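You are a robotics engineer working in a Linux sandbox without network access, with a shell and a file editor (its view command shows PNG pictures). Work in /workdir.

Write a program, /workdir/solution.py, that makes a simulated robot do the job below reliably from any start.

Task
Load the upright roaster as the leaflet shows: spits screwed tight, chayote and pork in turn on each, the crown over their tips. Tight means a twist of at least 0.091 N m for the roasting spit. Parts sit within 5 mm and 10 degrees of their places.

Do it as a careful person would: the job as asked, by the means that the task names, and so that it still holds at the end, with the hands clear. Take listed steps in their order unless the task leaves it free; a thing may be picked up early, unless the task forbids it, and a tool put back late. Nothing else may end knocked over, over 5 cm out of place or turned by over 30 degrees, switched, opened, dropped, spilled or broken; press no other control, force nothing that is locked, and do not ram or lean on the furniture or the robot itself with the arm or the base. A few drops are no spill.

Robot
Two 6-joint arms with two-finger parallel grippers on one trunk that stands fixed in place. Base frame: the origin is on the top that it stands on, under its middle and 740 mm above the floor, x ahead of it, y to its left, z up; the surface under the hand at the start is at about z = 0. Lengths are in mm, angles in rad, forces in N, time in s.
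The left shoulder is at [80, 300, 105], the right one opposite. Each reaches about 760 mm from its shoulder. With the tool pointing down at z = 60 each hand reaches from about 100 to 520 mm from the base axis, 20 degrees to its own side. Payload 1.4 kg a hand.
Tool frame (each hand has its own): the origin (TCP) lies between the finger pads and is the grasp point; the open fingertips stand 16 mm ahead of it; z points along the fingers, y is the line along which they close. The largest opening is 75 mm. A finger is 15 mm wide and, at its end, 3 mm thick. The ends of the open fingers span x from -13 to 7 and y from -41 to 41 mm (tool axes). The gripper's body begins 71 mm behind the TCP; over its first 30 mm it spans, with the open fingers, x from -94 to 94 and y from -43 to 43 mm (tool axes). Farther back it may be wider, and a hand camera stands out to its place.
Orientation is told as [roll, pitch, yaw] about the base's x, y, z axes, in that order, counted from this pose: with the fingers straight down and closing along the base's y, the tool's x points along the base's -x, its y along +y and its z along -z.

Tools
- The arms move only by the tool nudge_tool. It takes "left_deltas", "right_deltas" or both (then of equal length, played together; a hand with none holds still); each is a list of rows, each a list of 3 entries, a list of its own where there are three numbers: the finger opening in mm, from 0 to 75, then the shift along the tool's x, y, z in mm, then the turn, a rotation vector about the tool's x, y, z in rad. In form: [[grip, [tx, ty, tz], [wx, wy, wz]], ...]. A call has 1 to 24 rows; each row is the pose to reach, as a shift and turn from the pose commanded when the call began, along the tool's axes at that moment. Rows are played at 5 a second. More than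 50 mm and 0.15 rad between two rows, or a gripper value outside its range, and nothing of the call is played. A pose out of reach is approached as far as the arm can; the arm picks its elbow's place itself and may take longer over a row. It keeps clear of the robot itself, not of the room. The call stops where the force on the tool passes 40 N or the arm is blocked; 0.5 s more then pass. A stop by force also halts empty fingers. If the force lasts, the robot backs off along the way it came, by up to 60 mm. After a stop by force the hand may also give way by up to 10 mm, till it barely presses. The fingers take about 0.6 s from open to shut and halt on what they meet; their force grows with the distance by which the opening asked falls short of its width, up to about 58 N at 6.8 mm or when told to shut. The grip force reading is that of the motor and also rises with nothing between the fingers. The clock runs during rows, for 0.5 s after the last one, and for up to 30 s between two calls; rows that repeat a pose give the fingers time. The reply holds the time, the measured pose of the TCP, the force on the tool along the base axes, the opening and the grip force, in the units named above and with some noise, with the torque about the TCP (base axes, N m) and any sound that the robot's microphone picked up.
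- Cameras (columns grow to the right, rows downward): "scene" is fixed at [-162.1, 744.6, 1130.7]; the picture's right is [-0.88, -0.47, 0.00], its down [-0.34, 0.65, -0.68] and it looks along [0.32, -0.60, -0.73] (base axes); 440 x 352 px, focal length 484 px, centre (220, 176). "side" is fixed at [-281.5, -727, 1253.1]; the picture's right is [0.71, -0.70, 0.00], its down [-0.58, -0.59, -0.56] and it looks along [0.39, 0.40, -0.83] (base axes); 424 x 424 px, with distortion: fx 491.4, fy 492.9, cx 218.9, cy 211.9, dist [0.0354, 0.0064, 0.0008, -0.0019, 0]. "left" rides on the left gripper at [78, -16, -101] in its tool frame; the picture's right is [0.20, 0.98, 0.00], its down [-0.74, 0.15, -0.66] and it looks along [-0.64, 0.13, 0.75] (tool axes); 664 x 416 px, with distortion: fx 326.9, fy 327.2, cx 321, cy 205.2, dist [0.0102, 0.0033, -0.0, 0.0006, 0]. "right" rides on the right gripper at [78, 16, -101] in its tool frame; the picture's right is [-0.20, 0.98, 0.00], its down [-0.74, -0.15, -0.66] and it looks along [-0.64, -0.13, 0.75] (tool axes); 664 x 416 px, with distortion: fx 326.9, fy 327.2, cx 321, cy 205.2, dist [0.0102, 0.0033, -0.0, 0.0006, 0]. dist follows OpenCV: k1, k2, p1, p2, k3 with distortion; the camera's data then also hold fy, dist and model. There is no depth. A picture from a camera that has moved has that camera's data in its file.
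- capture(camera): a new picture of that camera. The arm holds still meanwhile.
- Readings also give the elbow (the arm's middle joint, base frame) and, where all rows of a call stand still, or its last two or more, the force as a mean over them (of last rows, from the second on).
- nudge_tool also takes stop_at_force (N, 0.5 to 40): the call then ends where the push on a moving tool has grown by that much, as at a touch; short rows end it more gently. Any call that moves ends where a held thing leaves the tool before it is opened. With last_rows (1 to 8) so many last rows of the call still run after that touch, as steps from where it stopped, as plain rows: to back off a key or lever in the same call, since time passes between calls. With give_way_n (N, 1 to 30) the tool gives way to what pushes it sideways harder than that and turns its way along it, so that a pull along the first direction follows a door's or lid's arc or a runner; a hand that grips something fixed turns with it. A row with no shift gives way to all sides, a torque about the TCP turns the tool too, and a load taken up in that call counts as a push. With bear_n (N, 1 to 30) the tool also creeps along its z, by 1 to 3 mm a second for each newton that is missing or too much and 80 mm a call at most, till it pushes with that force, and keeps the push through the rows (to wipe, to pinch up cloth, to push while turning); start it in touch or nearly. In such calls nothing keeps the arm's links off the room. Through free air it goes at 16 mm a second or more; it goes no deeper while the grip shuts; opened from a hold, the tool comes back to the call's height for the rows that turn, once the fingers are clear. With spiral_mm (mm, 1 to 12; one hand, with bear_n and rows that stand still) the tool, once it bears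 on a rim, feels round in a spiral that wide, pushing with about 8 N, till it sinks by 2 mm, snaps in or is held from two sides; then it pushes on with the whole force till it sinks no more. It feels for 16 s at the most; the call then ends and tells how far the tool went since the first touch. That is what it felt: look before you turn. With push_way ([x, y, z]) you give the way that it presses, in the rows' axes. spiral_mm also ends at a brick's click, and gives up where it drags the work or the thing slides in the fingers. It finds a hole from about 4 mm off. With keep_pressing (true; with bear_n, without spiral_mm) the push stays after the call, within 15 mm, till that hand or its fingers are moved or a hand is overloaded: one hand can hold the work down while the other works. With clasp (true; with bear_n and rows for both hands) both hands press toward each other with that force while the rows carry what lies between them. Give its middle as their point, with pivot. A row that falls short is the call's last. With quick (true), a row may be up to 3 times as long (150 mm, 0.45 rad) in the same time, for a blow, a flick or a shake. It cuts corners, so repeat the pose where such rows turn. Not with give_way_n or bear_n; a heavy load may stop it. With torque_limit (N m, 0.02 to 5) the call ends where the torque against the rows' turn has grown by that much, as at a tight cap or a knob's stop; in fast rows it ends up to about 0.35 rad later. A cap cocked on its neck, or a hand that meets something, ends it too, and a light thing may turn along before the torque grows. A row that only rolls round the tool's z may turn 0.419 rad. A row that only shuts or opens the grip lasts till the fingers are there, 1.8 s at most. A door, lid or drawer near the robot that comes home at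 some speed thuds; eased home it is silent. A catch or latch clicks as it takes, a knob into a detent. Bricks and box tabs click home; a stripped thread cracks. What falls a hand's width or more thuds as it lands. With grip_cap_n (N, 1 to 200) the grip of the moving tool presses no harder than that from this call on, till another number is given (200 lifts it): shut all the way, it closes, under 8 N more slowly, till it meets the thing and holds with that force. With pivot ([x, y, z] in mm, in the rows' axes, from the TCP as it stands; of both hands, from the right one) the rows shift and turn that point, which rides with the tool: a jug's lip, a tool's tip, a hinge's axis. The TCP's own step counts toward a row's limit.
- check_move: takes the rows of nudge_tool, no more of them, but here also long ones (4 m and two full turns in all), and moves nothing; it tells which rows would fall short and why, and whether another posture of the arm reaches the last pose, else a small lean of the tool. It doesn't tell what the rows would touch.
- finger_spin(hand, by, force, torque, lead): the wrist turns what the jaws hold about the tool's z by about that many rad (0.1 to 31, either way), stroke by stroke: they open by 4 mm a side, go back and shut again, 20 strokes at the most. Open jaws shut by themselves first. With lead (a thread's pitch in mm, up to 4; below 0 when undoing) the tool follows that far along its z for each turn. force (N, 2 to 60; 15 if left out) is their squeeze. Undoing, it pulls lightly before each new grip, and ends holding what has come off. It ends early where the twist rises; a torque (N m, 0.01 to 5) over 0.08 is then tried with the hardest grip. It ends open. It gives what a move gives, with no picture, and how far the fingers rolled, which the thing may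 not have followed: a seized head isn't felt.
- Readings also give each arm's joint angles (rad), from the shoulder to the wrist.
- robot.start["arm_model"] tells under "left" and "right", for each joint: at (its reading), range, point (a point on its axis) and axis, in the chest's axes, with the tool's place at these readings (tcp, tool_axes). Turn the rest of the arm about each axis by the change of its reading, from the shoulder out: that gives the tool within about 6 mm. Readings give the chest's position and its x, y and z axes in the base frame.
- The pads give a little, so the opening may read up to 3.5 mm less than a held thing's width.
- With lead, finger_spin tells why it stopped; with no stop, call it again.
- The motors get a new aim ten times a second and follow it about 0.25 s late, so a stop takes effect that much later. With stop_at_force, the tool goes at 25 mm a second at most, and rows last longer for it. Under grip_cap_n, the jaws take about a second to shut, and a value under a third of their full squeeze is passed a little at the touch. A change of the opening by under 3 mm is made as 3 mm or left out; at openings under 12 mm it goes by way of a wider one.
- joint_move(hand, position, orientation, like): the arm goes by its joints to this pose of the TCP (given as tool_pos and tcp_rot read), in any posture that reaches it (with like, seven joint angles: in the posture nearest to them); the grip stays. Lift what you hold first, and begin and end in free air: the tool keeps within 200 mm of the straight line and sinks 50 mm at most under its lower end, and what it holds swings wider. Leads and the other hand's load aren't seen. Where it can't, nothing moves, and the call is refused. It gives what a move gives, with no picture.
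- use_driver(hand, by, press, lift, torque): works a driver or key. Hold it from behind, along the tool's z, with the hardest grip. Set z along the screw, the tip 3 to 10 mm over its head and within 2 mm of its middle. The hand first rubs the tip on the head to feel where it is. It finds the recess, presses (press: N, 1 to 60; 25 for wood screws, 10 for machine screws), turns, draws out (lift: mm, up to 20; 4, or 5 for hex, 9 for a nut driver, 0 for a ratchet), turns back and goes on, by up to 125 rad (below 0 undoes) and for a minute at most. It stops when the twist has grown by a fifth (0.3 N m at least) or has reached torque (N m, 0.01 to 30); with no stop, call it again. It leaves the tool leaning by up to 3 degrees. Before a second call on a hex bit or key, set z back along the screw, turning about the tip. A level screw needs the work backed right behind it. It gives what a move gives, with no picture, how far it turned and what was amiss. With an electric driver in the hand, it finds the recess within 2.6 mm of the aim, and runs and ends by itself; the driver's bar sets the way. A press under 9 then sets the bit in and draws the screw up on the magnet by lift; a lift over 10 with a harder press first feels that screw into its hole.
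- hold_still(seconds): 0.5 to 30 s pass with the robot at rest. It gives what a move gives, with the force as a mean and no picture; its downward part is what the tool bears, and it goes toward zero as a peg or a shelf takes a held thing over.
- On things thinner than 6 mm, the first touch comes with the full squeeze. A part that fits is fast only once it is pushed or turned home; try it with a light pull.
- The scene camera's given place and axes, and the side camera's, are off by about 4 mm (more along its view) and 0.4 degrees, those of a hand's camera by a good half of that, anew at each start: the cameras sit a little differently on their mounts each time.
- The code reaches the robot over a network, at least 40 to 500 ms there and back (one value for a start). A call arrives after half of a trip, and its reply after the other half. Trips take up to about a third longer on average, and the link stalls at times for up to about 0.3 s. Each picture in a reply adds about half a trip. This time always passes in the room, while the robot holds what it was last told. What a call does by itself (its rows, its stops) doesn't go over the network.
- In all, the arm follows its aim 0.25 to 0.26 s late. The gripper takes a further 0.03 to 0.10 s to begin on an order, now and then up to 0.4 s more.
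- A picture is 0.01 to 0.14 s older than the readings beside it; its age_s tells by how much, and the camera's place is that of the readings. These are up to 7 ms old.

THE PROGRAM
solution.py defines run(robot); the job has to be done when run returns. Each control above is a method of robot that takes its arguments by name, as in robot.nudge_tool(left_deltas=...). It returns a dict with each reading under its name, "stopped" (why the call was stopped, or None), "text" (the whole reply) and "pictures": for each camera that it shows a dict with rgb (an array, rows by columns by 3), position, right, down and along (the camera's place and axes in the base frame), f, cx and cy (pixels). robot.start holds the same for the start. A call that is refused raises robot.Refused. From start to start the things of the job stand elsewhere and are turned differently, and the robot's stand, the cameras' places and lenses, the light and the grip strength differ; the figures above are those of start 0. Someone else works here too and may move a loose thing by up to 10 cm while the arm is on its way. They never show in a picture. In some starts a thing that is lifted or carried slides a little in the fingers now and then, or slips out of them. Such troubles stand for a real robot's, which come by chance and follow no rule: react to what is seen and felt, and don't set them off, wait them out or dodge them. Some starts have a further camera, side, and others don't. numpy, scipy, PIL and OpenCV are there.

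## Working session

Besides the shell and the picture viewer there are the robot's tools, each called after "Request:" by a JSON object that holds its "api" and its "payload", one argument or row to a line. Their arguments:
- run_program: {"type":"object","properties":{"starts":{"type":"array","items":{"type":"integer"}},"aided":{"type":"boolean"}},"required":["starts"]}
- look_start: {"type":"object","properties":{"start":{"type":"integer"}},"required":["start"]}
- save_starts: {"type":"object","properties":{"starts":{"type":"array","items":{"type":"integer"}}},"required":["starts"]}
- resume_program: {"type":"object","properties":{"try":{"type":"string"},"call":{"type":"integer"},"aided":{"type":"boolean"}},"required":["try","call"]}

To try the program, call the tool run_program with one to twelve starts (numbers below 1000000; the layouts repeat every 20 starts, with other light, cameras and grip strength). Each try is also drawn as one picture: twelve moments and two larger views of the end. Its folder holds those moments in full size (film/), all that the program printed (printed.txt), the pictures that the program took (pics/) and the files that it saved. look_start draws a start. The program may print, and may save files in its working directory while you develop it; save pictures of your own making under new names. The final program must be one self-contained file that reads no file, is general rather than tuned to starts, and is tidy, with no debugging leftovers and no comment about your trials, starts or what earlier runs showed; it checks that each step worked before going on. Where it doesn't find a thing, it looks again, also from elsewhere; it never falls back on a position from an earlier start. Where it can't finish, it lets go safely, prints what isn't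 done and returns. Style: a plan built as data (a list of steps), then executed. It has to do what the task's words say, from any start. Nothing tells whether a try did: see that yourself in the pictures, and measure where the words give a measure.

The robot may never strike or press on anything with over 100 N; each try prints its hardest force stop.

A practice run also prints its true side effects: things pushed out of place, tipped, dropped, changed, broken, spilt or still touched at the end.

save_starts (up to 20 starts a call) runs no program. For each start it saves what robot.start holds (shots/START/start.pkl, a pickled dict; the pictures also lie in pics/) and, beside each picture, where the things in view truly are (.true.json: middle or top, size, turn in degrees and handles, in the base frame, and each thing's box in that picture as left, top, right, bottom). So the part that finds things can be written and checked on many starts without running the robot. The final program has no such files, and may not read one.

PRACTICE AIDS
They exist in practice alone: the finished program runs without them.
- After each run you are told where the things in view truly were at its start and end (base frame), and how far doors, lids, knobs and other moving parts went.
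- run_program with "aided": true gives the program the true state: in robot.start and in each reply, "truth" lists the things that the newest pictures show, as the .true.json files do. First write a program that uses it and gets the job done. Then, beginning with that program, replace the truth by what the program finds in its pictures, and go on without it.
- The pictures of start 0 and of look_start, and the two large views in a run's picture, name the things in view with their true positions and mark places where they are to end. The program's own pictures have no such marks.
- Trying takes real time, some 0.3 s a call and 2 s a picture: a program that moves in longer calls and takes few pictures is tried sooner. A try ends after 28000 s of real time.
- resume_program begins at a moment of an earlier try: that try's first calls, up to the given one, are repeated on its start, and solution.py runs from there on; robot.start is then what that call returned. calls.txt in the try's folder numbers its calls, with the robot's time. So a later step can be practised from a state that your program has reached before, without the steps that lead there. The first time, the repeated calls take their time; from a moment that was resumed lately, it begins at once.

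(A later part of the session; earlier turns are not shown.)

```bash
cd /workdir; cat src/c_arm.py src/e_room.py
```

```text
# ---------------------------------------------------------------- the arms
def slab(*edges):
    """Corners of a convex piece of the hand, from edges (x, z, least y, greatest y) in tool axes."""
    return np.array([[x, y, z] for x, z, *ys in edges for y in ys], float)


FINGER = (slab((7, 16, 0, 3), (-6, 16, 0, 3), (8, -16, 0, 7), (-43, -16, 0, 7)),
          slab((8, -16, 0, 7), (-43, -16, 0, 7), (9, -54, 0, 26), (9, -68, 0, 26), (-96, -44, 0, 26), (-96, -68, 0, 26)))
SLIDE = slab((8, -60, -48, 48), (-96, -60, -48, 48), (0, -130, -34, 34), (-96, -130, -34, 34))
CAMERA = slab((76, -100, -40, 40), (92, -85, -40, 40), (107, -102, -40, 40), (90, -120, -40, 40))
BRACKET = slab((-15, -104, -14, 14), (-15, -118, -14, 14), (80, -100, -22, 22), (80, -112, -22, 22))
WRIST = slab((-8, -130, -36, 36), (-80, -130, -36, 36), (-8, -270, -36, 36), (-80, -270, -36, 36))
LEAST_REACH = 150.0
HAND_BALLS = np.array([[-10, 0, -20], [-45, -25, -65], [-45, 25, -65], [-44, 0, -110], [20, 0, -110], [80, 0, -105]])


def fingers(gap):
    return [(part + gap / 2 * Y) * [1, side, 1] for side in (-1, 1) for part in FINGER]


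@lru_cache(maxsize=None)
def hand_shape(gap):
    """The hand's convex pieces as (lowest corner, highest corner, faces), and points on their edges."""
    parts = fingers(gap) + [SLIDE, CAMERA, BRACKET, WRIST]
    hulls = [(part.min(0), part.max(0), np.unique(ConvexHull(part).equations.round(4), axis=0)) for part in parts]
    blades = [part[2:4] + t * (part[6:8] - part[2:4]) for part in parts[0:4:2] for t in (0.25, 0.5, 0.75)]
    return hulls, np.concatenate(parts + blades)


class Chain:
    """An arm's kinematics; all methods take whole batches of postures."""

    def __init__(self, model, chest, chest_axes):
        self.at, self.range = np.array(model["at"])[JOINTS], np.array(model["range"])[JOINTS]
        self.points = np.array(model["point"])[JOINTS] @ chest_axes + chest
        self.axes = unit(np.array(model["axis"])[JOINTS] @ chest_axes)
        self.tcp = np.array(model["tcp"]) @ chest_axes + chest
        self.tool = orthonormal((np.array(model["tool_axes"]) @ chest_axes).T)
        self.base = self.points[0]

    def bent(self, offsets, tilt, shift, about):
        """This chain with its joints' zeros off and its base tilted, so placed that at one posture its TCP is off by a shift."""
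        chain, turn = copy.copy(self), rot([*tilt, 0])
        chain.at, chain.axes, chain.tool = self.at - offsets, self.axes @ turn.T, turn @ self.tool
        move = self.pose(about)[0] + shift - turn @ self.pose(about + offsets)[0]
        chain.points, chain.tcp = self.points @ turn.T + move, turn @ self.tcp + move
        return chain

    def links(self, q):
        """TCP, tool axes, and each joint's axis and point."""
        q = np.asarray(q, float)
        turns = rot(self.axes * (q - self.at)[..., None])
        m, t = np.broadcast_to(np.eye(3), q.shape[:-1] + (3, 3)), np.zeros(q.shape[:-1] + (3,))
        axes, points = [], []
        for i in range(6):
            axes.append(m @ self.axes[i])
            points.append(m @ self.points[i] + t)
            m = m @ turns[..., i, :, :]
            t = points[-1] - m @ self.points[i]
        return m @ self.tcp + t, m @ self.tool, np.stack(axes, -2), np.stack(points, -2)

    def pose(self, q):
        return self.links(q)[:2]

    def guess(self, p, axes):
        wrist = p + axes @ (self.tool.T @ (self.points[5] - self.tcp))
        swing = bearing(wrist - self.base)
        q = np.tile([0.0, 0.3, 1.5, 1.0, np.pi / 2, 0.0], swing.shape + (1,))
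        q[..., 0] = self.at[0] + np.sign(self.axes[0, 2]) * (swing - bearing(self.points[5] - self.base))
        closing = np.einsum("...ij,...i->...j", rot(swing[..., None] * Z), axes[..., 1])
        q[..., 5] = np.sign(self.axes[5, 2]) * wrap(bearing(closing) - np.pi / 2)
        return q

    def solve(self, p, axes, q=None):
        """Postures for tool poses, and the slack of each (below 0: out of reach)."""
        shape = np.broadcast_shapes(np.shape(p)[:-1], np.shape(axes)[:-2])
        p, axes = np.broadcast_to(p, shape + (3,)).reshape(-1, 3), np.broadcast_to(axes, shape + (3, 3)).reshape(-1, 3, 3)
        q = self.guess(p, axes) if q is None else np.array(np.broadcast_to(q, shape + (6,))).reshape(-1, 6)
        busy = np.arange(len(q))
        for _ in range(20):
            tcp, now, a, o = self.links(q[busy])
            error = np.concatenate([p[busy] - tcp, 200 * rotvec(axes[busy] @ np.swapaxes(now, 1, 2))], 1)
            jt = np.concatenate([np.cross(a, tcp[:, None] - o), 200 * a], 2)
            step = np.linalg.solve(jt @ np.swapaxes(jt, 1, 2) + 20 * np.eye(6), jt @ error[..., None])[..., 0]
            q[busy] += step / np.maximum(1, np.abs(step).max(1, keepdims=True) / 0.5)
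            busy = busy[norm(error) > 0.1]
            if not len(busy):
                break
        slack = self.slack(q)
        slack[busy] = -1.0
        return q.reshape(shape + (6,)), slack.reshape(shape)

    def slack(self, q):
        """About how many radians postures stay from the joints' ends, from full stretch and from the first axis."""
        _, _, a, o = self.links(q)
        ends = np.minimum(q - self.range[:, 0], self.range[:, 1] - q) - [0, 0, 0.2, 0, 0, 0]
        return np.minimum(ends.min(1), (np.sum(np.cross(a[:, 1], Z) * (o[:, 4] - self.base), 1) - LEAST_REACH) / 400)


class Arm:
    """One arm. Postures are joint readings; the chain turns them into true poses, the nominal chain into read ones."""

    LAG = np.array([0.05, 0.16, 0.13, 0.46, 0.48, 0.48]) * DEG

    def __init__(self, link, name):
        self.link, self.name = link, name
        self.side = 1 if name == "left" else -1
        start = link.reading
        self.chain = self.nominal = Chain(start["arm_model"][name], np.array(start["chest position"]), np.array(start["chest axes"]))
        self.lens = View(start["pictures"][name])
        self.seat = self.nominal_seat = self.chain.tool.T @ (self.lens.pos - self.chain.tcp), self.chain.tool.T @ self.lens.axes
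        self.gain, self.aim, self.sag = None, self.q, np.zeros(6)
        self.opening, self.held = OPEN, None
        self.parked = self.chain.solve(at_height(self.chain.base + [130, self.side * 190, 0], 150), tool_axes(self.side * 55 * DEG, 15 * DEG))[0]

    def read(self, key):
        return np.array(self.link.reading[f"{self.name}_{key}"], float)

    @property
    def q(self):
        roll, pitch, yaw = self.read("tcp_rot")
        axes = rot(yaw * Z) @ rot(pitch * Y) @ rot(roll * X) @ DOWN
        return self.nominal.solve(self.read("tool_pos"), axes, self.read("joint angles")[JOINTS])[0]

    @property
    def gap(self):
        return float(self.read("finger_gap"))

    @property
    def load(self):
        """Balls round what the hand holds, in tool axes."""
        return NOTHING if self.held is None else self.held.balls()

    def pose(self):
        return self.chain.pose(self.q)

    def posture(self, p, axes, near=None):
        q, slack = self.chain.solve(p, axes, self.q if near is None else near)
        if np.min(slack) < -0.005:
            raise Trouble(f"the {self.name} hand doesn't reach there")
        return q

    def body(self, q=None, hand=True):
        """Balls round the arm's links."""
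        p, axes, _, joints = self.chain.links(self.q if q is None else q)
        t = np.linspace(0, 1, 7)[:, None]
        links = [joints[..., i, None, :] * (1 - t) + joints[..., i + 1, None, :] * t for i in (1, 2)]
        if hand:
            links += [joints[..., 4:, :], p[..., None, :] + HAND_BALLS @ np.swapaxes(axes, -1, -2)]
        centres = np.concatenate(links, -2)
        return np.concatenate([centres, np.full(centres.shape[:-1] + (1,), 46.0)], -1)

    def camera(self, p, axes):
        """The hand camera's place and axes for a tool pose."""
        return p + axes @ self.seat[0], axes @ self.seat[1]

    def place(self, view):
        """Put a picture of this hand where the calibration says that it was taken."""
        view.tool = self.chain.pose(view.q)
        view.pos, view.axes = self.camera(*view.tool)

    def look(self):
        view = View(self.link.picture(self.name), self.gain)
        axes = view.axes @ self.nominal_seat[1].T
        view.q = self.nominal.solve(view.pos - axes @ self.nominal_seat[0], axes, self.q)[0]
        view.gap = self.gap
        view.free = self.finger_mask(view.gap)
        self.place(view)
        return view

    def finger_mask(self, gap):
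        """1 where the camera sees past its own gripper."""
        free = np.ones(self.lens.raw.shape[:2], np.uint8)
        for part in fingers(gap) + [SLIDE]:
            cv2.fillConvexPoly(free, cv2.convexHull(np.int32(np.round(self.lens.pixel((part - self.seat[0]) @ self.seat[1])))), 0)
        return cv2.erode(free, np.ones((7, 7), np.uint8))

    def send(self, rows, **options):
        """Play rows. Tells whether a stop that was asked for ended them early."""
        reply = self.link.call("nudge_tool", **{self.name + "_deltas": rows}, **options)
        why = str(reply["stopped"] or "")
        if "left the tool" in why:
            self.aim = self.q
            raise Slipped(f"the {self.name} hand lost its hold")
        if why or "out of reach" in reply["text"]:
            self.rest()
            if "asked" not in why and "spiral_mm" not in options:
                raise Trouble(f"the {self.name} hand was stopped: {why or 'out of reach'}")
        return bool(why)

    def play(self, postures, **options):
        """Send postures as rows. A light hold may be taken for lost while the fingers still feel it; then the rows go on."""
        lo, hi = self.chain.range.T
        postures, gap, alarms = np.clip(postures, lo + 0.003, hi - 0.003), self.gap, 0
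        while len(postures):
            part = postures[:24]
            (p0, axes0), (p, axes) = self.nominal.pose(self.aim), self.nominal.pose(part)
            try:
                if self.send([[float(self.opening), a.tolist(), b.tolist()] for a, b in zip((p - p0) @ axes0, rotvec(axes0.T @ axes))], **options):
                    return True
                self.aim, postures = part[-1], postures[24:]
            except Slipped:
                alarms += 1
                if alarms > 6 or abs(self.gap - gap) > 2 or self.read("finger_force") < 1.5:
                    raise
                postures = postures[np.argmin(norm(part - self.aim)):]
        return False

    def follow(self, postures, step=35.0, **options):
        """Play postures, filled in so that no row is too long."""
        rows = [self.aim]
        for q in postures:
            (p0, p1), (a0, a1) = self.chain.pose(np.array([rows[-1], q]))
            n = max(norm(p1 - p0) / step, norm(rotvec(a0.T @ a1)) / 0.12, np.abs(q - rows[-1]).max() / 0.12, 1)
            while True:
                line = np.linspace(rows[-1], q, int(np.ceil(n)) + 1)
                p, axes = self.chain.pose(line)
                if norm(np.diff(p, axis=0)).max() < 48 and norm(rotvec(np.swapaxes(axes[:-1], 1, 2) @ axes[1:])).max() < 0.145:
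                    break
                n += 1
            rows.extend(line[1:])
        return self.play(rows[1:], **options)

    def trace(self, p, axes, rest=1, **options):
        """Lead the tool through close poses, each joint's aim ahead by what its friction holds back."""
        path = [self.q]
        for i in range(0, len(p), 10):
            path.extend(self.posture(p[i:i + 10], axes[i:i + 10], path[-1]))
        path = path[1:] + self.sag + self.LAG * np.tanh(np.diff(path, axis=0) / (0.03 * DEG))
        return self.follow(list(path) + [path[-1]] * rest, step=45.0, **options)

    def line(self, p, axes=None, step=8.0, **options):
        p0, axes0 = self.pose()
        turn = np.zeros(3) if axes is None else rotvec(axes0.T @ axes)
        n = int(np.ceil(max(norm(p - p0) / step, norm(turn) / 0.08, 1)))
        t = np.arange(1, n + 1)[:, None] / n
        return self.trace(p0 + t * (p - p0), axes0 @ rot(t * turn), **options)

    def settle(self, p, axes, point=np.zeros(3), within=1.0):
        """In free air, creep onto a pose till a point of the tool is close to where it should be; its height matters less."""
        for creep in range(6):
            now, now_axes = self.pose()
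            error = now + now_axes @ point - p - axes @ point
            if norm(error * [1, 1, 0.25]) < within + 0.1 * creep:
                break
            if creep:
                self.sag = np.clip(self.sag + 0.4 * (self.posture(p, axes) - self.q), -DEG, DEG)
            self.line(p + np.clip(error[2], -1.5, 1.5) * (creep > 0) * Z, axes, step=4.0)
        return error

    def lower(self, p, axes, early=6.0, beyond=6.0):
        """Go down to a pose and a little beyond it, feeling for a touch. Tells how far above the pose it came; None without one."""
        touched = self.pose()[0][2] > p[2] + early + 2 and self.line(p + early * Z, axes, step=5.0, rest=0, stop_at_force=8)
        if touched or self.line(p - beyond * Z, axes, step=1.2, stop_at_force=4):
            return self.pose()[0][2] - p[2]
        return None

    def feel_in(self, width):
        """Bear down on a rim and feel round for the hole."""
        self.send([[float(self.opening), [0, 0, 0], [0, 0, 0]]] * 3, bear_n=8, spiral_mm=width,
                  push_way=(-self.pose()[1][2]).tolist())
        self.sag = np.zeros(6)
        self.rest()

    def lift(self, rise):
        """Go straight up, as far as the arm can."""
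        p, axes = self.pose()
        rises = np.linspace(0, rise, 12)
        slack = self.chain.solve(p + np.outer(rises, Z), axes, self.q)[1]
        self.line(p + rises[np.cumprod(slack > min(slack[0], 0.005) - 0.002).sum() - 1] * Z)

    def rest(self):
        """Make the pose that the hand has reached its command."""
        aim = self.q
        self.link.call("joint_move", hand=self.name, position=self.read("tool_pos").tolist(),
                       orientation=self.read("tcp_rot").tolist(), like=self.read("joint angles").tolist())
        self.aim = aim

    def work_fingers(self, openings, newtons=200):
        self.opening = openings[-1]
        self.send([[float(opening), [0, 0, 0], [0, 0, 0]] for opening in openings], grip_cap_n=newtons)

    def grip(self, opening, newtons=200):
        """Open or shut the fingers where they stand; gives the gap."""
        self.work_fingers([opening] * (2 if opening > self.gap else 6), newtons)
        return self.gap


class Link:
    """The robot, with its newest readings."""

    def __init__(self, robot):
        self.robot, self.reading = robot, dict(robot.start)

    def call(self, control, **arguments):
        try:
            reply = getattr(self.robot, control)(**arguments)
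        except self.robot.Refused as refusal:
            raise Trouble(f"{control} was refused: {refusal}") from None
        self.reading.update({k: v for k, v in reply.items() if k != "pictures"})
        return reply

    def picture(self, camera):
        return self.call("capture", camera=camera)["pictures"][camera]


# ---------------------------------------------------------------- keeping clear
TRAVEL_Z = 24.0


class Room:
    """What the hands must keep clear of: balls round the things and the robot, the ground and the leaflet."""

    def __init__(self, arms):
        self.arms, self.roaster, self.ground, self.things = arms, None, None, []
        self.posts = np.concatenate([balls(np.outer(np.arange(0, 500, 40), Z), 55.0)] + [
            balls(at_height(arm.chain.base, 0) + np.outer([20, 60, 100], Z), 48.0) for arm in arms])

    def other(self, arm):
        return self.arms[arm is self.arms[0]]

    def clutter(self, but=()):
        """Balls round all that is on the table."""
        found = [thing.balls() for thing in [self.roaster, *self.things] if thing is not None and thing not in but]
        return np.concatenate(found + [self.posts] + ([self.ground.pegs] if self.ground else []))

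    def off_leaflet(self, points):
        """How far points are from the leaflet; till that is measured, from a wall behind the roaster."""
        if self.roaster is None:
            return np.full(points.shape[:-1], np.inf)
        leaflet = self.ground.leaflet if self.ground else Leaflet(self.roaster.pos + (FOOT_R + 25) * X)
        x, y, z = np.moveaxis((points - leaflet.pos) @ leaflet.axes, -1, 0)
        ahead = z * np.sin(Leaflet.LEAN - DEG) - x * np.cos(Leaflet.LEAN - DEG)
        return np.maximum(ahead, np.abs(y) - Leaflet.HALF - 4) if self.ground else ahead

    def clearance(self, arm, q, gap=None, load=None, but=(), floor=BOARD_Z):
        """For each posture, the least distance of the hand and its load from everything else.

        With no floor given, the hand is at work: the other arm is parked, the ground's true shape counts,
        and the fingertips and the load may touch it.
        """
        p, axes, joint_axes, joints = arm.chain.links(np.atleast_2d(q))
        load = arm.load if load is None else load
        hulls, points = hand_shape(round(max(arm.gap, arm.opening) if gap is None else gap))
        corners = p[:, None] + points @ np.swapaxes(axes, 1, 2)
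        ground = self.ground.height(corners, 2.0) - 8 * np.clip(points[:, 2] / TIP_Z, 0, 1) if floor is None else floor
        least = np.minimum(corners[..., 2] - ground, self.off_leaflet(corners)).min(1)
        motor = joints[:, 4, None] + 55 * joint_axes[:, 4, None] * [[-1], [1]]
        least = np.minimum(least, self.off_leaflet(motor).min(1) - 45)
        other = self.other(arm)
        others = np.concatenate([self.clutter(but), other.body(other.parked if floor is None else other.q)])
        upper = joints[:, 1, None] + (joints[:, 2] - joints[:, 1])[:, None] * np.linspace(0.15, 1, 5)[:, None]
        local = (np.concatenate([np.broadcast_to(others[:, :3], (len(p), len(others), 3)), upper], 1) - p[:, None]) @ axes
        radii = np.broadcast_to(np.concatenate([others[:, 3], np.full(5, 34.0)]), local.shape[:2])
        for low, high, faces in hulls:
            box = norm(np.maximum(0, np.maximum(low - local, local - high)))
            near = np.nonzero(box - radii < least[:, None].clip(0.1, 40))
            inside = (local[near] @ faces[:, :3].T + faces[:, 3]).max(1)
            np.minimum.at(least, near[0], np.where(inside > 0, np.maximum(inside, box[near]), inside) - radii[near])
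        if len(load):
            near = np.nonzero(norm(local - load[:, :3].mean(0)) - radii < 130)
            np.minimum.at(least, near[0], between(balls(local[near], radii[near])[:, None], load))
            held = p[:, None] + load[:, :3] @ np.swapaxes(axes, 1, 2)
            above = np.inf if floor is None else held[..., 2] - floor
            least = np.minimum(least, (np.minimum(above, self.off_leaflet(held)) - load[:, 3]).min(1))
        return np.minimum(least, 40.0)

    def costs(self, arm, p, axes, lifts, gap, but=()):
        """How awkward it is to work at each pose and at some heights above it; infinite where it can't be done."""
        cost, way = np.full(p.shape[:-1], np.inf), np.stack([p + lift * Z for lift in lifts])
        q, slack = arm.chain.solve(way, axes)
        slack = slack.min(0)
        good = slack > 0.02
        if good.any():
            parts = np.array_split(q[:, good].reshape(-1, 6), 1 + good.sum() // 100)
            clear = np.concatenate([self.clearance(arm, part, gap, NOTHING, but, None) for part in parts]).reshape(len(lifts), -1).min(0)
            cost[good] = np.where(clear > 2.5, 0.08 / slack[good] + 8 / np.clip(clear, 1, 15), np.inf)
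        return cost

    def raised(self, arm, q, rise):
        """A posture above another, the tool swung outward as far as the wrist needs."""
        p, axes = arm.chain.pose(q)
        out = heading(bearing(p - arm.chain.base))
        swings = rot(np.outer(np.arange(0, 50, 6) * DEG, np.cross(out, Z)))
        postures, slack = arm.chain.solve(p + rise * Z, swings @ axes, q)
        return postures[np.argmax(slack > 0.01)] if rise > 0 and slack.max() > 0.01 else q

    def detours(self, arm, start, goal):
        """Ways from one posture to another: straight, then ever higher, then by random postures on the way."""
        yield []
        heights = arm.chain.pose(np.array([start, goal]))[0][:, 2]
        chance = np.random.default_rng(0)
        for level in (50, 80, 110, 150, 190, 240):
            ends = [self.raised(arm, q, max(level - z, 0)) for q, z in zip((start, goal), heights)]
            yield ends
        for level in (0, 80, 130, 190) * 40:
            ends = [self.raised(arm, q, max(level - z, 0)) for q, z in zip((start, goal), heights)]
            middles = (ends[0] + ends[1]) / 2 + chance.normal(0, 0.35, (30, 6))
            middles = middles[arm.chain.slack(middles) > 0.03]
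            if len(middles):
                yield [ends[0], middles[np.argmax(self.clearance(arm, middles))], ends[1]]

    def route(self, arm, goal, margin=16.0):
        """Postures that lead to a goal, as low as is safe."""
        start = arm.q
        ends = self.clearance(arm, [start, goal], floor=TRAVEL_Z) - 1.5
        best, most = None, -np.inf
        for between in self.detours(arm, start, goal):
            way = [start, *between, goal]
            path = np.concatenate([np.linspace(a, b, 2 + int(np.abs(b - a).max() / 0.025)) for a, b in zip(way, way[1:])])
            p = arm.chain.pose(path)[0]
            gone = np.cumsum(norm(np.diff(p, axis=0, prepend=p[:1])))
            wanted = np.minimum(margin, np.minimum(ends[0] + 0.1 * gone, ends[1] + 0.1 * (gone[-1] - gone)))
            spare = np.min(self.clearance(arm, path, floor=TRAVEL_Z) - wanted)
            if spare >= 0:
                return [*between, goal]
            if spare > most:
                best, most = [*between, goal], spare
        if most < -0.5 * margin:
            raise NoWay(f"no clear way for the {arm.name} hand")
        return best

    def travel(self, arm, goal):
        """Go to a posture. Where the robot's command has strayed from ours on the way, bring the two together."""
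        arm.sag = np.zeros(6)
        arm.follow(self.route(arm, goal) + [goal] * 2)
        if norm(arm.pose()[0] - arm.chain.pose(goal)[0]) > 6:
            arm.rest()
            arm.follow([goal] * 2)
```

```bash
cd /workdir; cat src/d_parts.py src/d_stock.py
```

```text
# ---------------------------------------------------------------- the parts' shapes
def balls(centres, radius):
    centres = np.reshape(centres, (-1, 3))
    return np.column_stack([centres, np.broadcast_to(radius, len(centres))])


def between(a, b):
    """The gap between two sets of balls."""
    return np.min(norm(a[..., None, :3] - b[:, :3]) - a[..., None, 3] - b[:, 3], axis=(-1, -2), initial=np.inf)


def stroke(a, b, count, weight=1.0):
    """Points along a straight edge, with tangents as long as each point counts."""
    a, b = np.array(a, float), np.array(b, float)
    return a + (b - a) * (np.arange(count)[:, None] + 0.5) / count, np.tile(weight * (b - a) / count, (count, 1))


def hoop(centre, radius, count, weight=1.0):
    out = heading(np.arange(count) * 2 * np.pi / count)
    return centre + radius * out, np.cross(Z, out) * weight * radius * 2 * np.pi / count


def flanks(eye, radius, low, high, count):
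    """The two lines that a cylinder round z shows to each eye."""
    spread = np.arccos(np.minimum(radius / apart(eye, 0 * Z), 1))
    points, tangents = stroke(low * Z, high * Z, count)
    return [(points + radius * heading(bearing(eye) + side * spread)[:, None], -side * tangents) for side in (-1, 1)]


def drum(eye, radius, low, high, count=24, rounded=0.0):
    """The edges that a solid cylinder shows; with rounded rims, only its outline."""
    radius, low, high = radius - rounded, low + rounded, high - rounded
    found = flanks(eye, radius, low, high, count // 6)
    for height, up in ((low, -1), (high, 1)):
        points, tangents = hoop(height * Z, radius, count)
        wall, face = eye[:, :2] @ points[:, :2].T > radius ** 2, up * (eye[:, 2:] - height) > 0
        seen = up * (1.0 * wall - face) if rounded else wall | face
        found.append((points, tangents * seen[..., None]))
    return [(p + rounded * unit(np.cross(t, p - eye[:, None])), t) for p, t in found]


def grips(heights, pitches, best_pitch, yaws=(0,), leans=(0,)):
    """Ways to hold a thing round its axis: the pads' heights, the tool's axes, and a cost for each."""
    height, yaw, pitch, lean = (a.ravel() for a in np.meshgrid(heights, yaws, pitches, leans))
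    cost = ((pitch - best_pitch) / 20) ** 2 + ((height - heights[0]) / 30) ** 2 + (yaw / 40) ** 2 + (lean / 4) ** 2
    return height, tool_axes(yaw * DEG, pitch * DEG, lean * DEG), cost


class Thing:
    """A rigid part. Its kind gives its shape, in its own axes: balls that cover it and the edges that an eye sees."""

    EDGES, PARTS, LEAST, share = "all_edges", (), 0.27, 1.0

    def __init__(self, pos, axes=np.eye(3)):
        self.pos, self.axes = np.array(pos, float), np.array(axes, float)

    def at(self, local):
        return self.pos + np.asarray(local, float) @ self.axes.T

    def moved(self, pos, axes):
        thing = copy.copy(self)
        thing.pos, thing.axes = pos, axes
        return thing

    def seen_from(self, p, axes):
        return self.moved((self.pos - p) @ axes, axes.T @ self.axes)

    def carried_by(self, p, axes):
        return self.moved(p + axes @ self.pos, axes @ self.axes)

    def adopt(self, other):
        self.pos, self.axes = other.pos, other.axes

    def balls(self):
        return balls(self.at(self.BALLS[:, :3]), self.BALLS[:, 3])

    @property
    def middle(self):
        return self.at(self.BALLS[:, :3].mean(0))

    @property
    def tilt(self):
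        return np.arccos(np.clip(self.axes[2, 2], -1, 1))

    def has_its_colour(self, view):
        """Bare metal has none to go by."""
        return True

    @property
    def doubt(self):
        """A cost for going after a thing that the pictures barely bore out."""
        return 60 * max(self.LEAST + 0.09 - self.share, 0)

    def holds(self, held=None):
        """Tool poses for each way to hold the thing (or for the way it is held), at each turn in which it looks the same."""
        turns = self.axes @ rot(np.outer(np.arange(self.TURNS) * 2 * np.pi / self.TURNS, Z))
        if held is not None:
            axes = turns[None] @ held.axes.T
            return self.pos - axes @ held.pos, axes
        height, axes, _ = self.GRIPS
        axes = turns @ axes[:, None]
        return self.at(np.outer(height, Z))[:, None] - axes @ PAD, axes


class Round(Thing):
    """Its origin is its middle; the hole runs along z."""

    EDGES, TURNS, BOTTOM, TOP = "colour_edges", 24, -ROUND_H / 2, ROUND_H / 2
    WIDTH, OPENING, SQUEEZE, LIFT = 39.0, 54.0, 3, 28.0
    PLAY, PLAY_IN_HAND, PLAY_IN_PLACE = ((4, 4, 0), (0, 0, 0)), ((3, 0.7, 1.5), (1.5, 4, 0)), ((2, 2, 4), (0, 0, 0))
    GRIPS = grips([0.0], range(-25, 36, 5), 10)
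    BALLS = np.concatenate([balls(circle(0 * Z, 12.5, n=10), 8.5), balls(0 * Z, 8.5)])

    def edges(self, eye):
        mouth, tangents = hoop(0 * Z, HOLE_R - 0.3, 12, 1.5)
        return drum(eye, ROUND_R, self.BOTTOM, self.TOP, 30, 3.0) + [(mouth + np.sign(eye[:, None, 2:]) * 7.5 * Z, tangents)]

    def has_its_colour(self, view):
        uv = view.project(self.at(circle(self.TOP * Z, 13)))
        return view.sample(np.float32(self.colour(view)), uv)[view.shows(uv)].sum() > 0.5 * max(view.shows(uv).sum(), 16)


class Chayote(Round):
    name = "chayote round"

    @staticmethod
    def colour(view):
        return (view.red < 0.07 + 0.1 * view.blue) & (view.blue < -0.2)


class Pork(Round):
    name = "pork round"

    @staticmethod
    def colour(view):
        return (view.red + 0.6 * view.blue > 0.2) & (view.blue > -0.17) & (view.red > 0.2)


class Nut(Thing):
    """A spit's lower end. The hand leans so that the rod passes between its slide and its camera."""

    name, LEAST, TURNS = "nut", 0.2, 36
    WIDTH, OPENING, SQUEEZE, LIFT = 27.5, 42.0, 200, 18.0
    PLAY = (2.5, 2.5, 0), (0, 0, 0)
    GRIPS = grips([14.0], [-15, -19, -23], -19, leans=[0, -4, 4, -8, 8])
    BALLS = np.concatenate([balls(circle(z * Z, 8, n=6), 7.0) for z in (7, 15)])

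    def edges(self, eye):
        return drum(eye, NUT_R - 0.3, 0.3, NUT_H - 0.3)


class Facets(Nut):
    def edges(self, eye):
        points, tangents = stroke(2 * Z, 17 * Z, 2)
        return [(points + NUT_R * heading(bearing(eye) + a * DEG)[:, None], tangents) for a in range(-50, 51, 20)]


class Rod(Thing):
    BALLS = balls(np.outer(np.arange(25, 110, 6), Z), 3.5)

    def edges(self, eye, low=NUT_H + 2):
        return flanks(eye, ROD_R, low, SPIT_L - 5, 12) + flanks(eye, ROD_R / 2, SPIT_L - 4, SPIT_L, 2)


class Spit(Thing):
    """Its origin is the middle of the nut's underside; z runs to the tip."""

    name, PARTS, LEAST = "spit", (Nut, Rod, Facets), 0.24
    TURNS, BOTTOM, TOP = 36, 0.0, SPIT_L
    WIDTH, OPENING, SQUEEZE, LIFT = 6.0, 24.0, 200, 50.0
    PLAY, PLAY_IN_HAND = ((5, 5, 0), (0, 0, 0)), ((1.5, 0.5, 1), (1, 2, 0))
    GRIPS = grips([80.0, 68.0, 56.0, 92.0], range(-10, 26, 5), 0)
    PINCHES = np.array(list(itertools.product([97, 86, 75, 60, 45], [0, 180], range(-20, 31, 5), range(-21, 22, 7))), float).T
    BALLS = np.concatenate([Nut.BALLS, Rod.BALLS])

    def edges(self, eye):
        return [edge for part in self.PARTS for edge in part.edges(self, eye)]

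    def pinches(self, chosen=slice(None)):
        """Tool poses that have the rod, as it lies, between the fingertips."""
        along, flip, pitch, lean = self.PINCHES[:, chosen, None]
        axes = rot(lean * DEG * self.axes[:, 2]) @ tool_axes(bearing(self.axes[:, 2]) + flip[..., 0] * DEG, pitch[..., 0] * DEG)
        return self.at(along * Z) - axes @ PINCH, axes


class Crown(Thing):
    """Its origin is the middle of its underside; one eye lies along x."""

    name, TURNS, BOTTOM, TOP = "crown", 3, 0.0, KNOB_Z
    WIDTH, OPENING, SQUEEZE, LIFT = 23.5, 40.0, 30, 30.0
    PLAY, PLAY_IN_HAND, PLAY_IN_PLACE = ((4, 4, 2), (0, 0, 3)), ((2, 0.7, 2), (1, 3, 3)), ((2, 2, 3), (0, 0, 2))
    GRIPS = grips([21.0], range(-10, 31, 5), 10, yaws=range(-45, 61, 15))
    BALLS = np.concatenate([balls(circle(2 * Z, r, n=3), 6.0) for r in (16, 26, 36)] + [balls([[0, 0, 8], [0, 0, 20]], 13)]
                           + [balls(circle(eye, 8, n=6), 4.5) for eye in circle(3 * Z, STUD_CIRCLE, n=3)])

    def edges(self, eye):
        middle = STUD_CIRCLE * X + CROWN_H * Z
        arm = [hoop(middle, 12, 14), hoop(middle, 4.4, 10, 1.5)] + [stroke([18, y, 5], [40, y, 5], 3) for y in (-6.2, 6.2)]
        turns = rot(np.outer(np.arange(3) * 120 * DEG, Z))
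        return drum(eye, KNOB_R, 16, KNOB_Z, 18, 2.0) + [(p @ turn.T, t @ turn.T) for turn in turns for p, t in arm]


class Roaster(Thing):
    """The foot with what has been put on it. Its origin is on the table; the first stud lies along x."""

    name, LEAST = "roaster", 0.2
    STUDS = circle(FLOOR_Z * Z, STUD_CIRCLE, n=3)
    BALLS = balls(circle(15 * Z, FOOT_R - 6, n=60), 8.0)

    def __init__(self, pos, yaw=0.0):
        super().__init__(at_height(pos, 0), rot(yaw * Z))
        self.stacks = [], [], [], []

    def level(self, k):
        """The height of the place for the next part on a stud."""
        return FLOOR_Z + (NUT_H + ROUND_H * (len(self.stacks[k]) - 1) if self.stacks[k] else 0)

    def place(self, kind, k):
        """A part in its place: next on a stud or, in the middle, over all three."""
        return kind(at_height(self.pos if k == MIDDLE else self.at(self.STUDS[k]), self.level(k % MIDDLE) - kind.BOTTOM), self.axes)

    def balls(self):
        local = [self.BALLS] + [balls(circle(self.level(0) * Z, r, n=3), 18.0) for r in (0, 25, 52) if self.stacks[MIDDLE]]
        for k, stud in enumerate(self.STUDS):
            local.append(Spit(stud).balls() if self.stacks[k] else balls(stud + 8 * Z, 4.0))
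            local += [Round(stud + (NUT_H + ROUND_H * (i + 0.5)) * Z).balls() for i in range(len(self.stacks[k]) - 1)]
        local = np.concatenate(local)
        return balls(self.at(local[:, :3]), local[:, 3])

    def edges(self, eye):
        found = [hoop(RIM_Z * Z, FOOT_R, 90, 0.5)]
        for k, stud in enumerate(self.STUDS):
            if self.stacks[k]:
                edges = Rod.edges(self, eye - stud, self.level(k) - FLOOR_Z + 1)
            else:
                edges = [(p, 2 * t) for p, t in drum(eye - stud, STUD_R, 0, STUD_H, 12, 0.5)]
            found += [(p + stud, t) for p, t in edges]
        return found


class Leaflet(Thing):
    """Its origin is the middle of its lower edge; x points behind it."""

    LEAN, HALF, LENGTH = 30 * DEG, 210.0, 295.0
    BALLS = balls(np.outer(np.linspace(-HALF, HALF, 9), Y), 1.0)

    def edges(self, eye):
        up = 150 * np.array([np.sin(self.LEAN), 0, np.cos(self.LEAN)])
        corners = [side * self.HALF * Y for side in (-1, 1)]
        return [stroke(*corners, 40)] + [stroke(corner, corner + up, 12, 1.5) for corner in corners]


# ---------------------------------------------------------------- fitting a part to pictures
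def match(thing, pos, axes, view, field):
    """For each pose, how many millimetres of the thing's edges the picture bears out, and how many it could."""
    eye = np.einsum("ni,nij->nj", view.pos - pos, axes)
    parts = [[np.broadcast_to(a, (len(pos),) + a.shape[-2:]) for a in part] for part in thing.edges(eye)]
    points, tangents = (np.concatenate(a, 1).astype(np.float32) for a in zip(*parts))
    turn = (np.swapaxes(axes, 1, 2) @ view.axes).astype(np.float32)
    local, tangents = (points - eye[:, None].astype(np.float32)) @ turn, tangents @ turn
    along = tangents[..., :2] - local[..., :2] * tangents[..., 2:] / np.maximum(local[..., 2:], 1)
    uv = view.pixel(local)
    seen, length = view.sample(field, uv), norm(along) + 1e-6
    u, v = along[..., 0], along[..., 1]
    shown = view.shows(uv)
    agree = (seen[..., 0] * (v * v - u * u) - seen[..., 1] * 2 * u * v) / length
    return (agree * shown).sum(1), (length * shown).sum(1)


def blurred(thing, view, mm):
    field, pixels = getattr(view, thing.EDGES), mm * view.scale(thing.middle)
    return cv2.GaussianBlur(field, (0, 0), pixels) * np.hypot(1, pixels / 1.2) if pixels > 0.5 else field


def freedoms(shift=(0, 0, 0), turn=(0, 0, 0), axes=np.eye(3)):
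    """The ways in which a pose may be off, as rows of shift and turn, each one standard deviation long."""
    rows = np.kron(np.eye(2), axes.T) * np.concatenate([shift, np.multiply(turn, DEG)])[:, None]
    return rows[norm(rows) > 0]


def fit(thing, views, ways, blur=2.5, about=None, count=120, rounds=9):
    """Move a thing the given ways till its edges lie best on the pictures'. Gives it, with the share borne out."""
    chance = np.random.default_rng(0)
    about = thing.middle if about is None else about
    weights = unit([min(view.scale(thing.middle), 1.6) for view in views]) ** 2

    def poses(x):
        turns = rot(x @ ways[:, 3:])
        return about + x @ ways[:, :3] + turns @ (thing.pos - about), turns @ thing.axes

    mean, spread = np.zeros(len(ways)), 1.3 * np.eye(len(ways))
    for i, mm in enumerate(blur * 0.7 ** np.arange(rounds)):
        x = mean + chance.normal(size=(count * (3 if i == 0 else 1), len(ways))) @ spread.T
        x[0] = mean
        score = sum(w * match(thing, *poses(x), view, blurred(thing, view, mm))[0] for w, view in zip(weights, views))
        best = x[np.argsort(1.5 * norm(x) ** 2 - score)[:count // 8]]
        mean = best.mean(0)
        spread = np.linalg.cholesky(0.8 * np.cov(best.T).reshape(len(ways), -1) + 0.2 * spread @ spread.T)
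    pos, axes = poses(mean[None])
    thing = thing.moved(pos[0], axes[0])
    thing.share = borne_out(thing, views)
    return thing


def borne_out(thing, views):
    """The share of a thing's edges that the pictures bear out; where it has parts, each must show."""
    if thing.PARTS:
        shares = [max(borne_out(part(thing.pos, thing.axes), views), 0) for part in thing.PARTS[:1 + len(views)]]
        return float(np.prod(shares) ** (1 / len(shares)))
    found, could = 0.0, 1e-9
    for view in views:
        slack = np.concatenate([[0 * Z], circle(0 * Z, 1.2, view.pos - thing.pos, 6)]) * (len(views) > 1)
        a, b = match(thing, thing.pos + slack, np.tile(thing.axes, (7, 1, 1)), view, blurred(thing, view, 0.6))
        weight = min(view.scale(thing.middle), 1.6) ** 2
        found, could = found + weight * a.max(), could + weight * max(b[0], 15)
    return float(found / could)


def best_views(thing, views, most):
    """The pictures that show a thing whole and large."""
    points = thing.balls()[:, :3]
    grades = np.array([view.shows(view.project(points), 8).mean() ** 3 * view.focal[0] / norm(view.pos - thing.middle)
                       * np.sqrt(max(unit(view.pos - thing.middle)[2], 0)) for view in views])
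    return [views[i] for i in np.argsort(-grades)[:most] if grades[i] > max(0.15, 0.35 * grades.max())]
# ---------------------------------------------------------------- what lies on the table
CELL = 3.0


def grid(low, high, z, step=CELL):
    return np.moveaxis(np.mgrid[low[0]:high[0]:step, low[1]:high[1]:step, z:z + 1][..., 0], 0, -1).astype(float)


def sharpness(view, points):
    """Pixels to the millimetre that a picture gives to level ground at some points."""
    d = points - view.pos
    return view.shows(view.project(points)) * np.minimum(np.maximum(-d[..., 2], 0) * view.focal[0] / norm(d) ** 2, 1.2)


def from_above(views, cells, layers):
    """The mean of some picture layers at cells of the table, and how well each cell was seen."""
    total, weight = 0, np.full(cells.shape[:-1], 1e-4)
    for view in views:
        w = sharpness(view, cells) ** 3
        total = total + w[..., None] * view.sample(np.float32(np.dstack(layers(view) + [view.free])), view.project(cells))
        weight += w
        view.shed()
    return np.moveaxis(total[..., :-1] / weight[..., None], -1, 0), weight ** (1 / 3)


def disc_mean(image, radius):
    disc = np.float32(cv2.getStructuringElement(cv2.MORPH_ELLIPSE, (2 * round(radius / CELL) + 1,) * 2))
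    return cv2.filter2D(np.float32(image), -1, disc / disc.sum(), borderType=cv2.BORDER_CONSTANT)


def peaks(points, scores, distance, most):
    """Indices of the best scores, none close to a better one."""
    scores, found = np.array(scores, float), []
    while len(found) < most and len(scores) and scores.max() > 0:
        found.append(np.argmax(scores))
        scores[norm(points - points[found[-1]]) < distance] = 0
    return found


class Ground:
    """The height of the table, its two boards and the dish."""

    def __init__(self, foot, views):
        self.foot, self.middle, self.boards = foot, foot.pos[1], []
        cells = grid(foot.pos - [300, 520, 0], foot.pos + [260, 520, 0], BOARD_Z)
        (wood,), _ = from_above(views, cells, lambda v: [(v.blue < -0.17) & (v.red > 0.07) & (v.red + v.blue < 0.04)])
        for patch in blobs(opened(wood > 0.6, 5), 4000)[:2]:
            middle, size, angle = cv2.minAreaRect(np.float32(cells[patch][:, :2]))
            self.boards.append((at_height(middle, 0), rot(angle * DEG * Z), np.array(size) / 2 + 1))
        if len(self.boards) < 2:
            raise Trouble("the two boards don't show")
        middle = max((middle for middle, _, _ in self.boards), key=lambda middle: middle[1])
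        self.pegs = balls(middle + [[111, y, BOARD_Z + 5] for y in (-70, 10, 90)], 5.0)
        far = max(middle[0] + np.abs(axes[0, :2]) @ half for middle, axes, half in self.boards)
        self.leaflet = refit(Leaflet([far + 3, foot.pos[1], 1]), views, freedoms((6, 15, 0), (0, 0, 1)), 8)

    def barred(self, points):
        """Where no loose thing can lie: under the leaflet, off the table or at the robot's feet."""
        x, y, _ = np.moveaxis((points - self.leaflet.pos) @ self.leaflet.axes, -1, 0)
        feet = (points[..., 0] < 110) & (np.abs(np.abs(points[..., 1]) - 300) < 110) | (apart(points, 0 * Z) < 90)
        return (x > -5) & (np.abs(y) < Leaflet.HALF) | (np.abs(points[..., 1] - self.middle) > TABLE_HALF) | feet

    def off_boards(self, points):
        """How far points lie outside the boards; below 0 on them."""
        return np.min([(np.abs((points - middle) @ axes)[..., :2] - half).max(-1) for middle, axes, half in self.boards], 0)

    def height(self, points, slack=0.0):
        r = apart(points, self.foot.pos)
        return np.select([r < FOOT_R - 14 - slack, r < FOOT_R + slack, self.off_boards(points) < slack], [FLOOR_Z, RIM_Z, BOARD_Z], 0.0)

    def level_off(self, thing):
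        """Set a thing flat on the ground, where it seems to lie so."""
        heights = self.height(circle(thing.pos, 8.0, n=8))
        on_edge = np.ptp(self.height(circle(thing.pos, 24.0, n=16))) > 0
        if thing.tilt < (11 if on_edge else 25) * DEG:
            z = heights[np.argmin(np.abs(heights - thing.BOTTOM - thing.pos[2]))]
            thing.pos, thing.axes = at_height(thing.pos, z - thing.BOTTOM), rot(bearing(thing.axes[:, 0]) * Z)

    def laid_spits(self, nuts, yaws):
        """Poses in which spits would rest, with their nuts at some places."""
        nuts = nuts * [1, 1, 0] + (self.height(nuts, 5.0) + NUT_R)[:, None] * Z
        s = np.arange(40.0, 101.0, 12.0)
        under = self.height(nuts[:, None] + s[:, None] * heading(yaws)[:, None])
        slope = ((under + ROD_R - nuts[:, 2:]) / s).max(1)
        axes = rot(yaws[:, None] * Z) @ rot((np.pi / 2 - np.arctan(slope))[:, None] * Y)
        return nuts - axes[..., 2] * NUT_H / 2, axes


def scan(thing, pos, axes, views):
    """The share of a thing's edges that the pictures bear out, for each of many rough poses."""
    middles = pos + axes @ thing.BALLS[:, :3].mean(0)
    grades = np.array([sharpness(view, middles) ** 2 for view in views])
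    grades *= (grades >= np.sort(grades, 0)[-min(4, len(views))]) & (grades > 0.3 * grades.max(0))
    found, could = np.zeros(len(pos)), np.zeros(len(pos))
    for view, grade in zip(views, grades):
        chosen = np.nonzero(grade)[0]
        if len(chosen):
            field = blurred(thing.moved(np.median(pos[chosen], 0), np.eye(3)), view, 2.5)
            for part in np.array_split(chosen, 1 + len(chosen) // 2000):
                a, b = match(thing, pos[part], axes[part], view, field)
                found[part] += grade[part] * a
                could[part] += grade[part] * (b + 60)
            view.shed()
    return found / np.maximum(could, 1e-9)


def refit(thing, views, ways, most=5):
    views = best_views(thing, views, most)
    if not views:
        thing.share = 0.0
        return thing
    thing = fit(thing, views, ways)
    for view in views:
        view.shed()
    return thing


def take_stock(views, cells, ground, wanted, known):
    """Find things among some cells of the table, besides the known; wanted tells how many there can be of each kind."""
    (green, red, busy), seen = from_above(views, cells, lambda v: [Chayote.colour(v), Pork.colour(v), norm(v.all_edges)])
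    usable = (seen > 0.3) & ~ground.barred(cells)
    found = []
    for kind, colour in ((Chayote, green), (Pork, red)):
        fill = disc_mean(colour, 19)[usable]
        for i in peaks(cells[usable], fill - 0.3, 30, 8):
            found.append(refit(kind(at_height(cells[usable][i], 15)), views, freedoms((4, 4, 5), (14, 14, 0))))
            ground.level_off(found[-1])
    for thing in found:
        usable &= apart(cells, thing.pos) > 27
    places, busy = cells[::2, ::2][usable[::2, ::2]], disc_mean(busy, 14)[::2, ::2][usable[::2, ::2]]
    level = places * [1, 1, 0] + ground.height(places)[:, None] * Z
    places = places[np.argsort(-busy)[:max(len(places) // 12, 150)]]
    if wanted[Crown] and len(places):
        pos, yaws = np.repeat(places, 15, 0), np.tile(np.arange(15) * 8 * DEG, len(places))
        pos[:, 2], axes = ground.height(pos), rot(yaws[:, None] * Z)
        for i in peaks(pos, scan(Crown(0 * Z), pos, axes, views), 30, 3):
            found.append(refit(Crown(pos[i], axes[i]), views, freedoms((3, 3, 3), (2, 2, 4))))
            ground.level_off(found[-1])
    if wanted[Spit] and len(places):
        pos, axes = ground.laid_spits(np.repeat(places, 72, 0), np.tile(np.arange(72) * 5 * DEG, len(places)))
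        for i in peaks(np.hstack([pos, 40 * axes[..., 2]]), scan(Spit(0 * Z), pos, axes, views), 25, 6 + 3 * wanted[Spit]):
            found.append(refit(Spit(pos[i], axes[i]), views, freedoms((3, 3, 4), (3, 3, 0), axes[i])))
        for i in peaks(level, scan(Spit(0 * Z), level, np.tile(np.eye(3), (len(level), 1, 1)), views), 25, 3):
            found.append(refit(Spit(level[i]), views, freedoms((3, 3, 0))))
    kept = []
    for thing in sorted(found, key=lambda thing: -thing.share):
        room_left = sum(type(other) is type(thing) for other in kept) < wanted[type(thing)]
        if room_left and thing.share > thing.LEAST and all(between(thing.balls(), other.balls()) > -4 for other in kept + known):
            kept.append(thing)
    return kept
```

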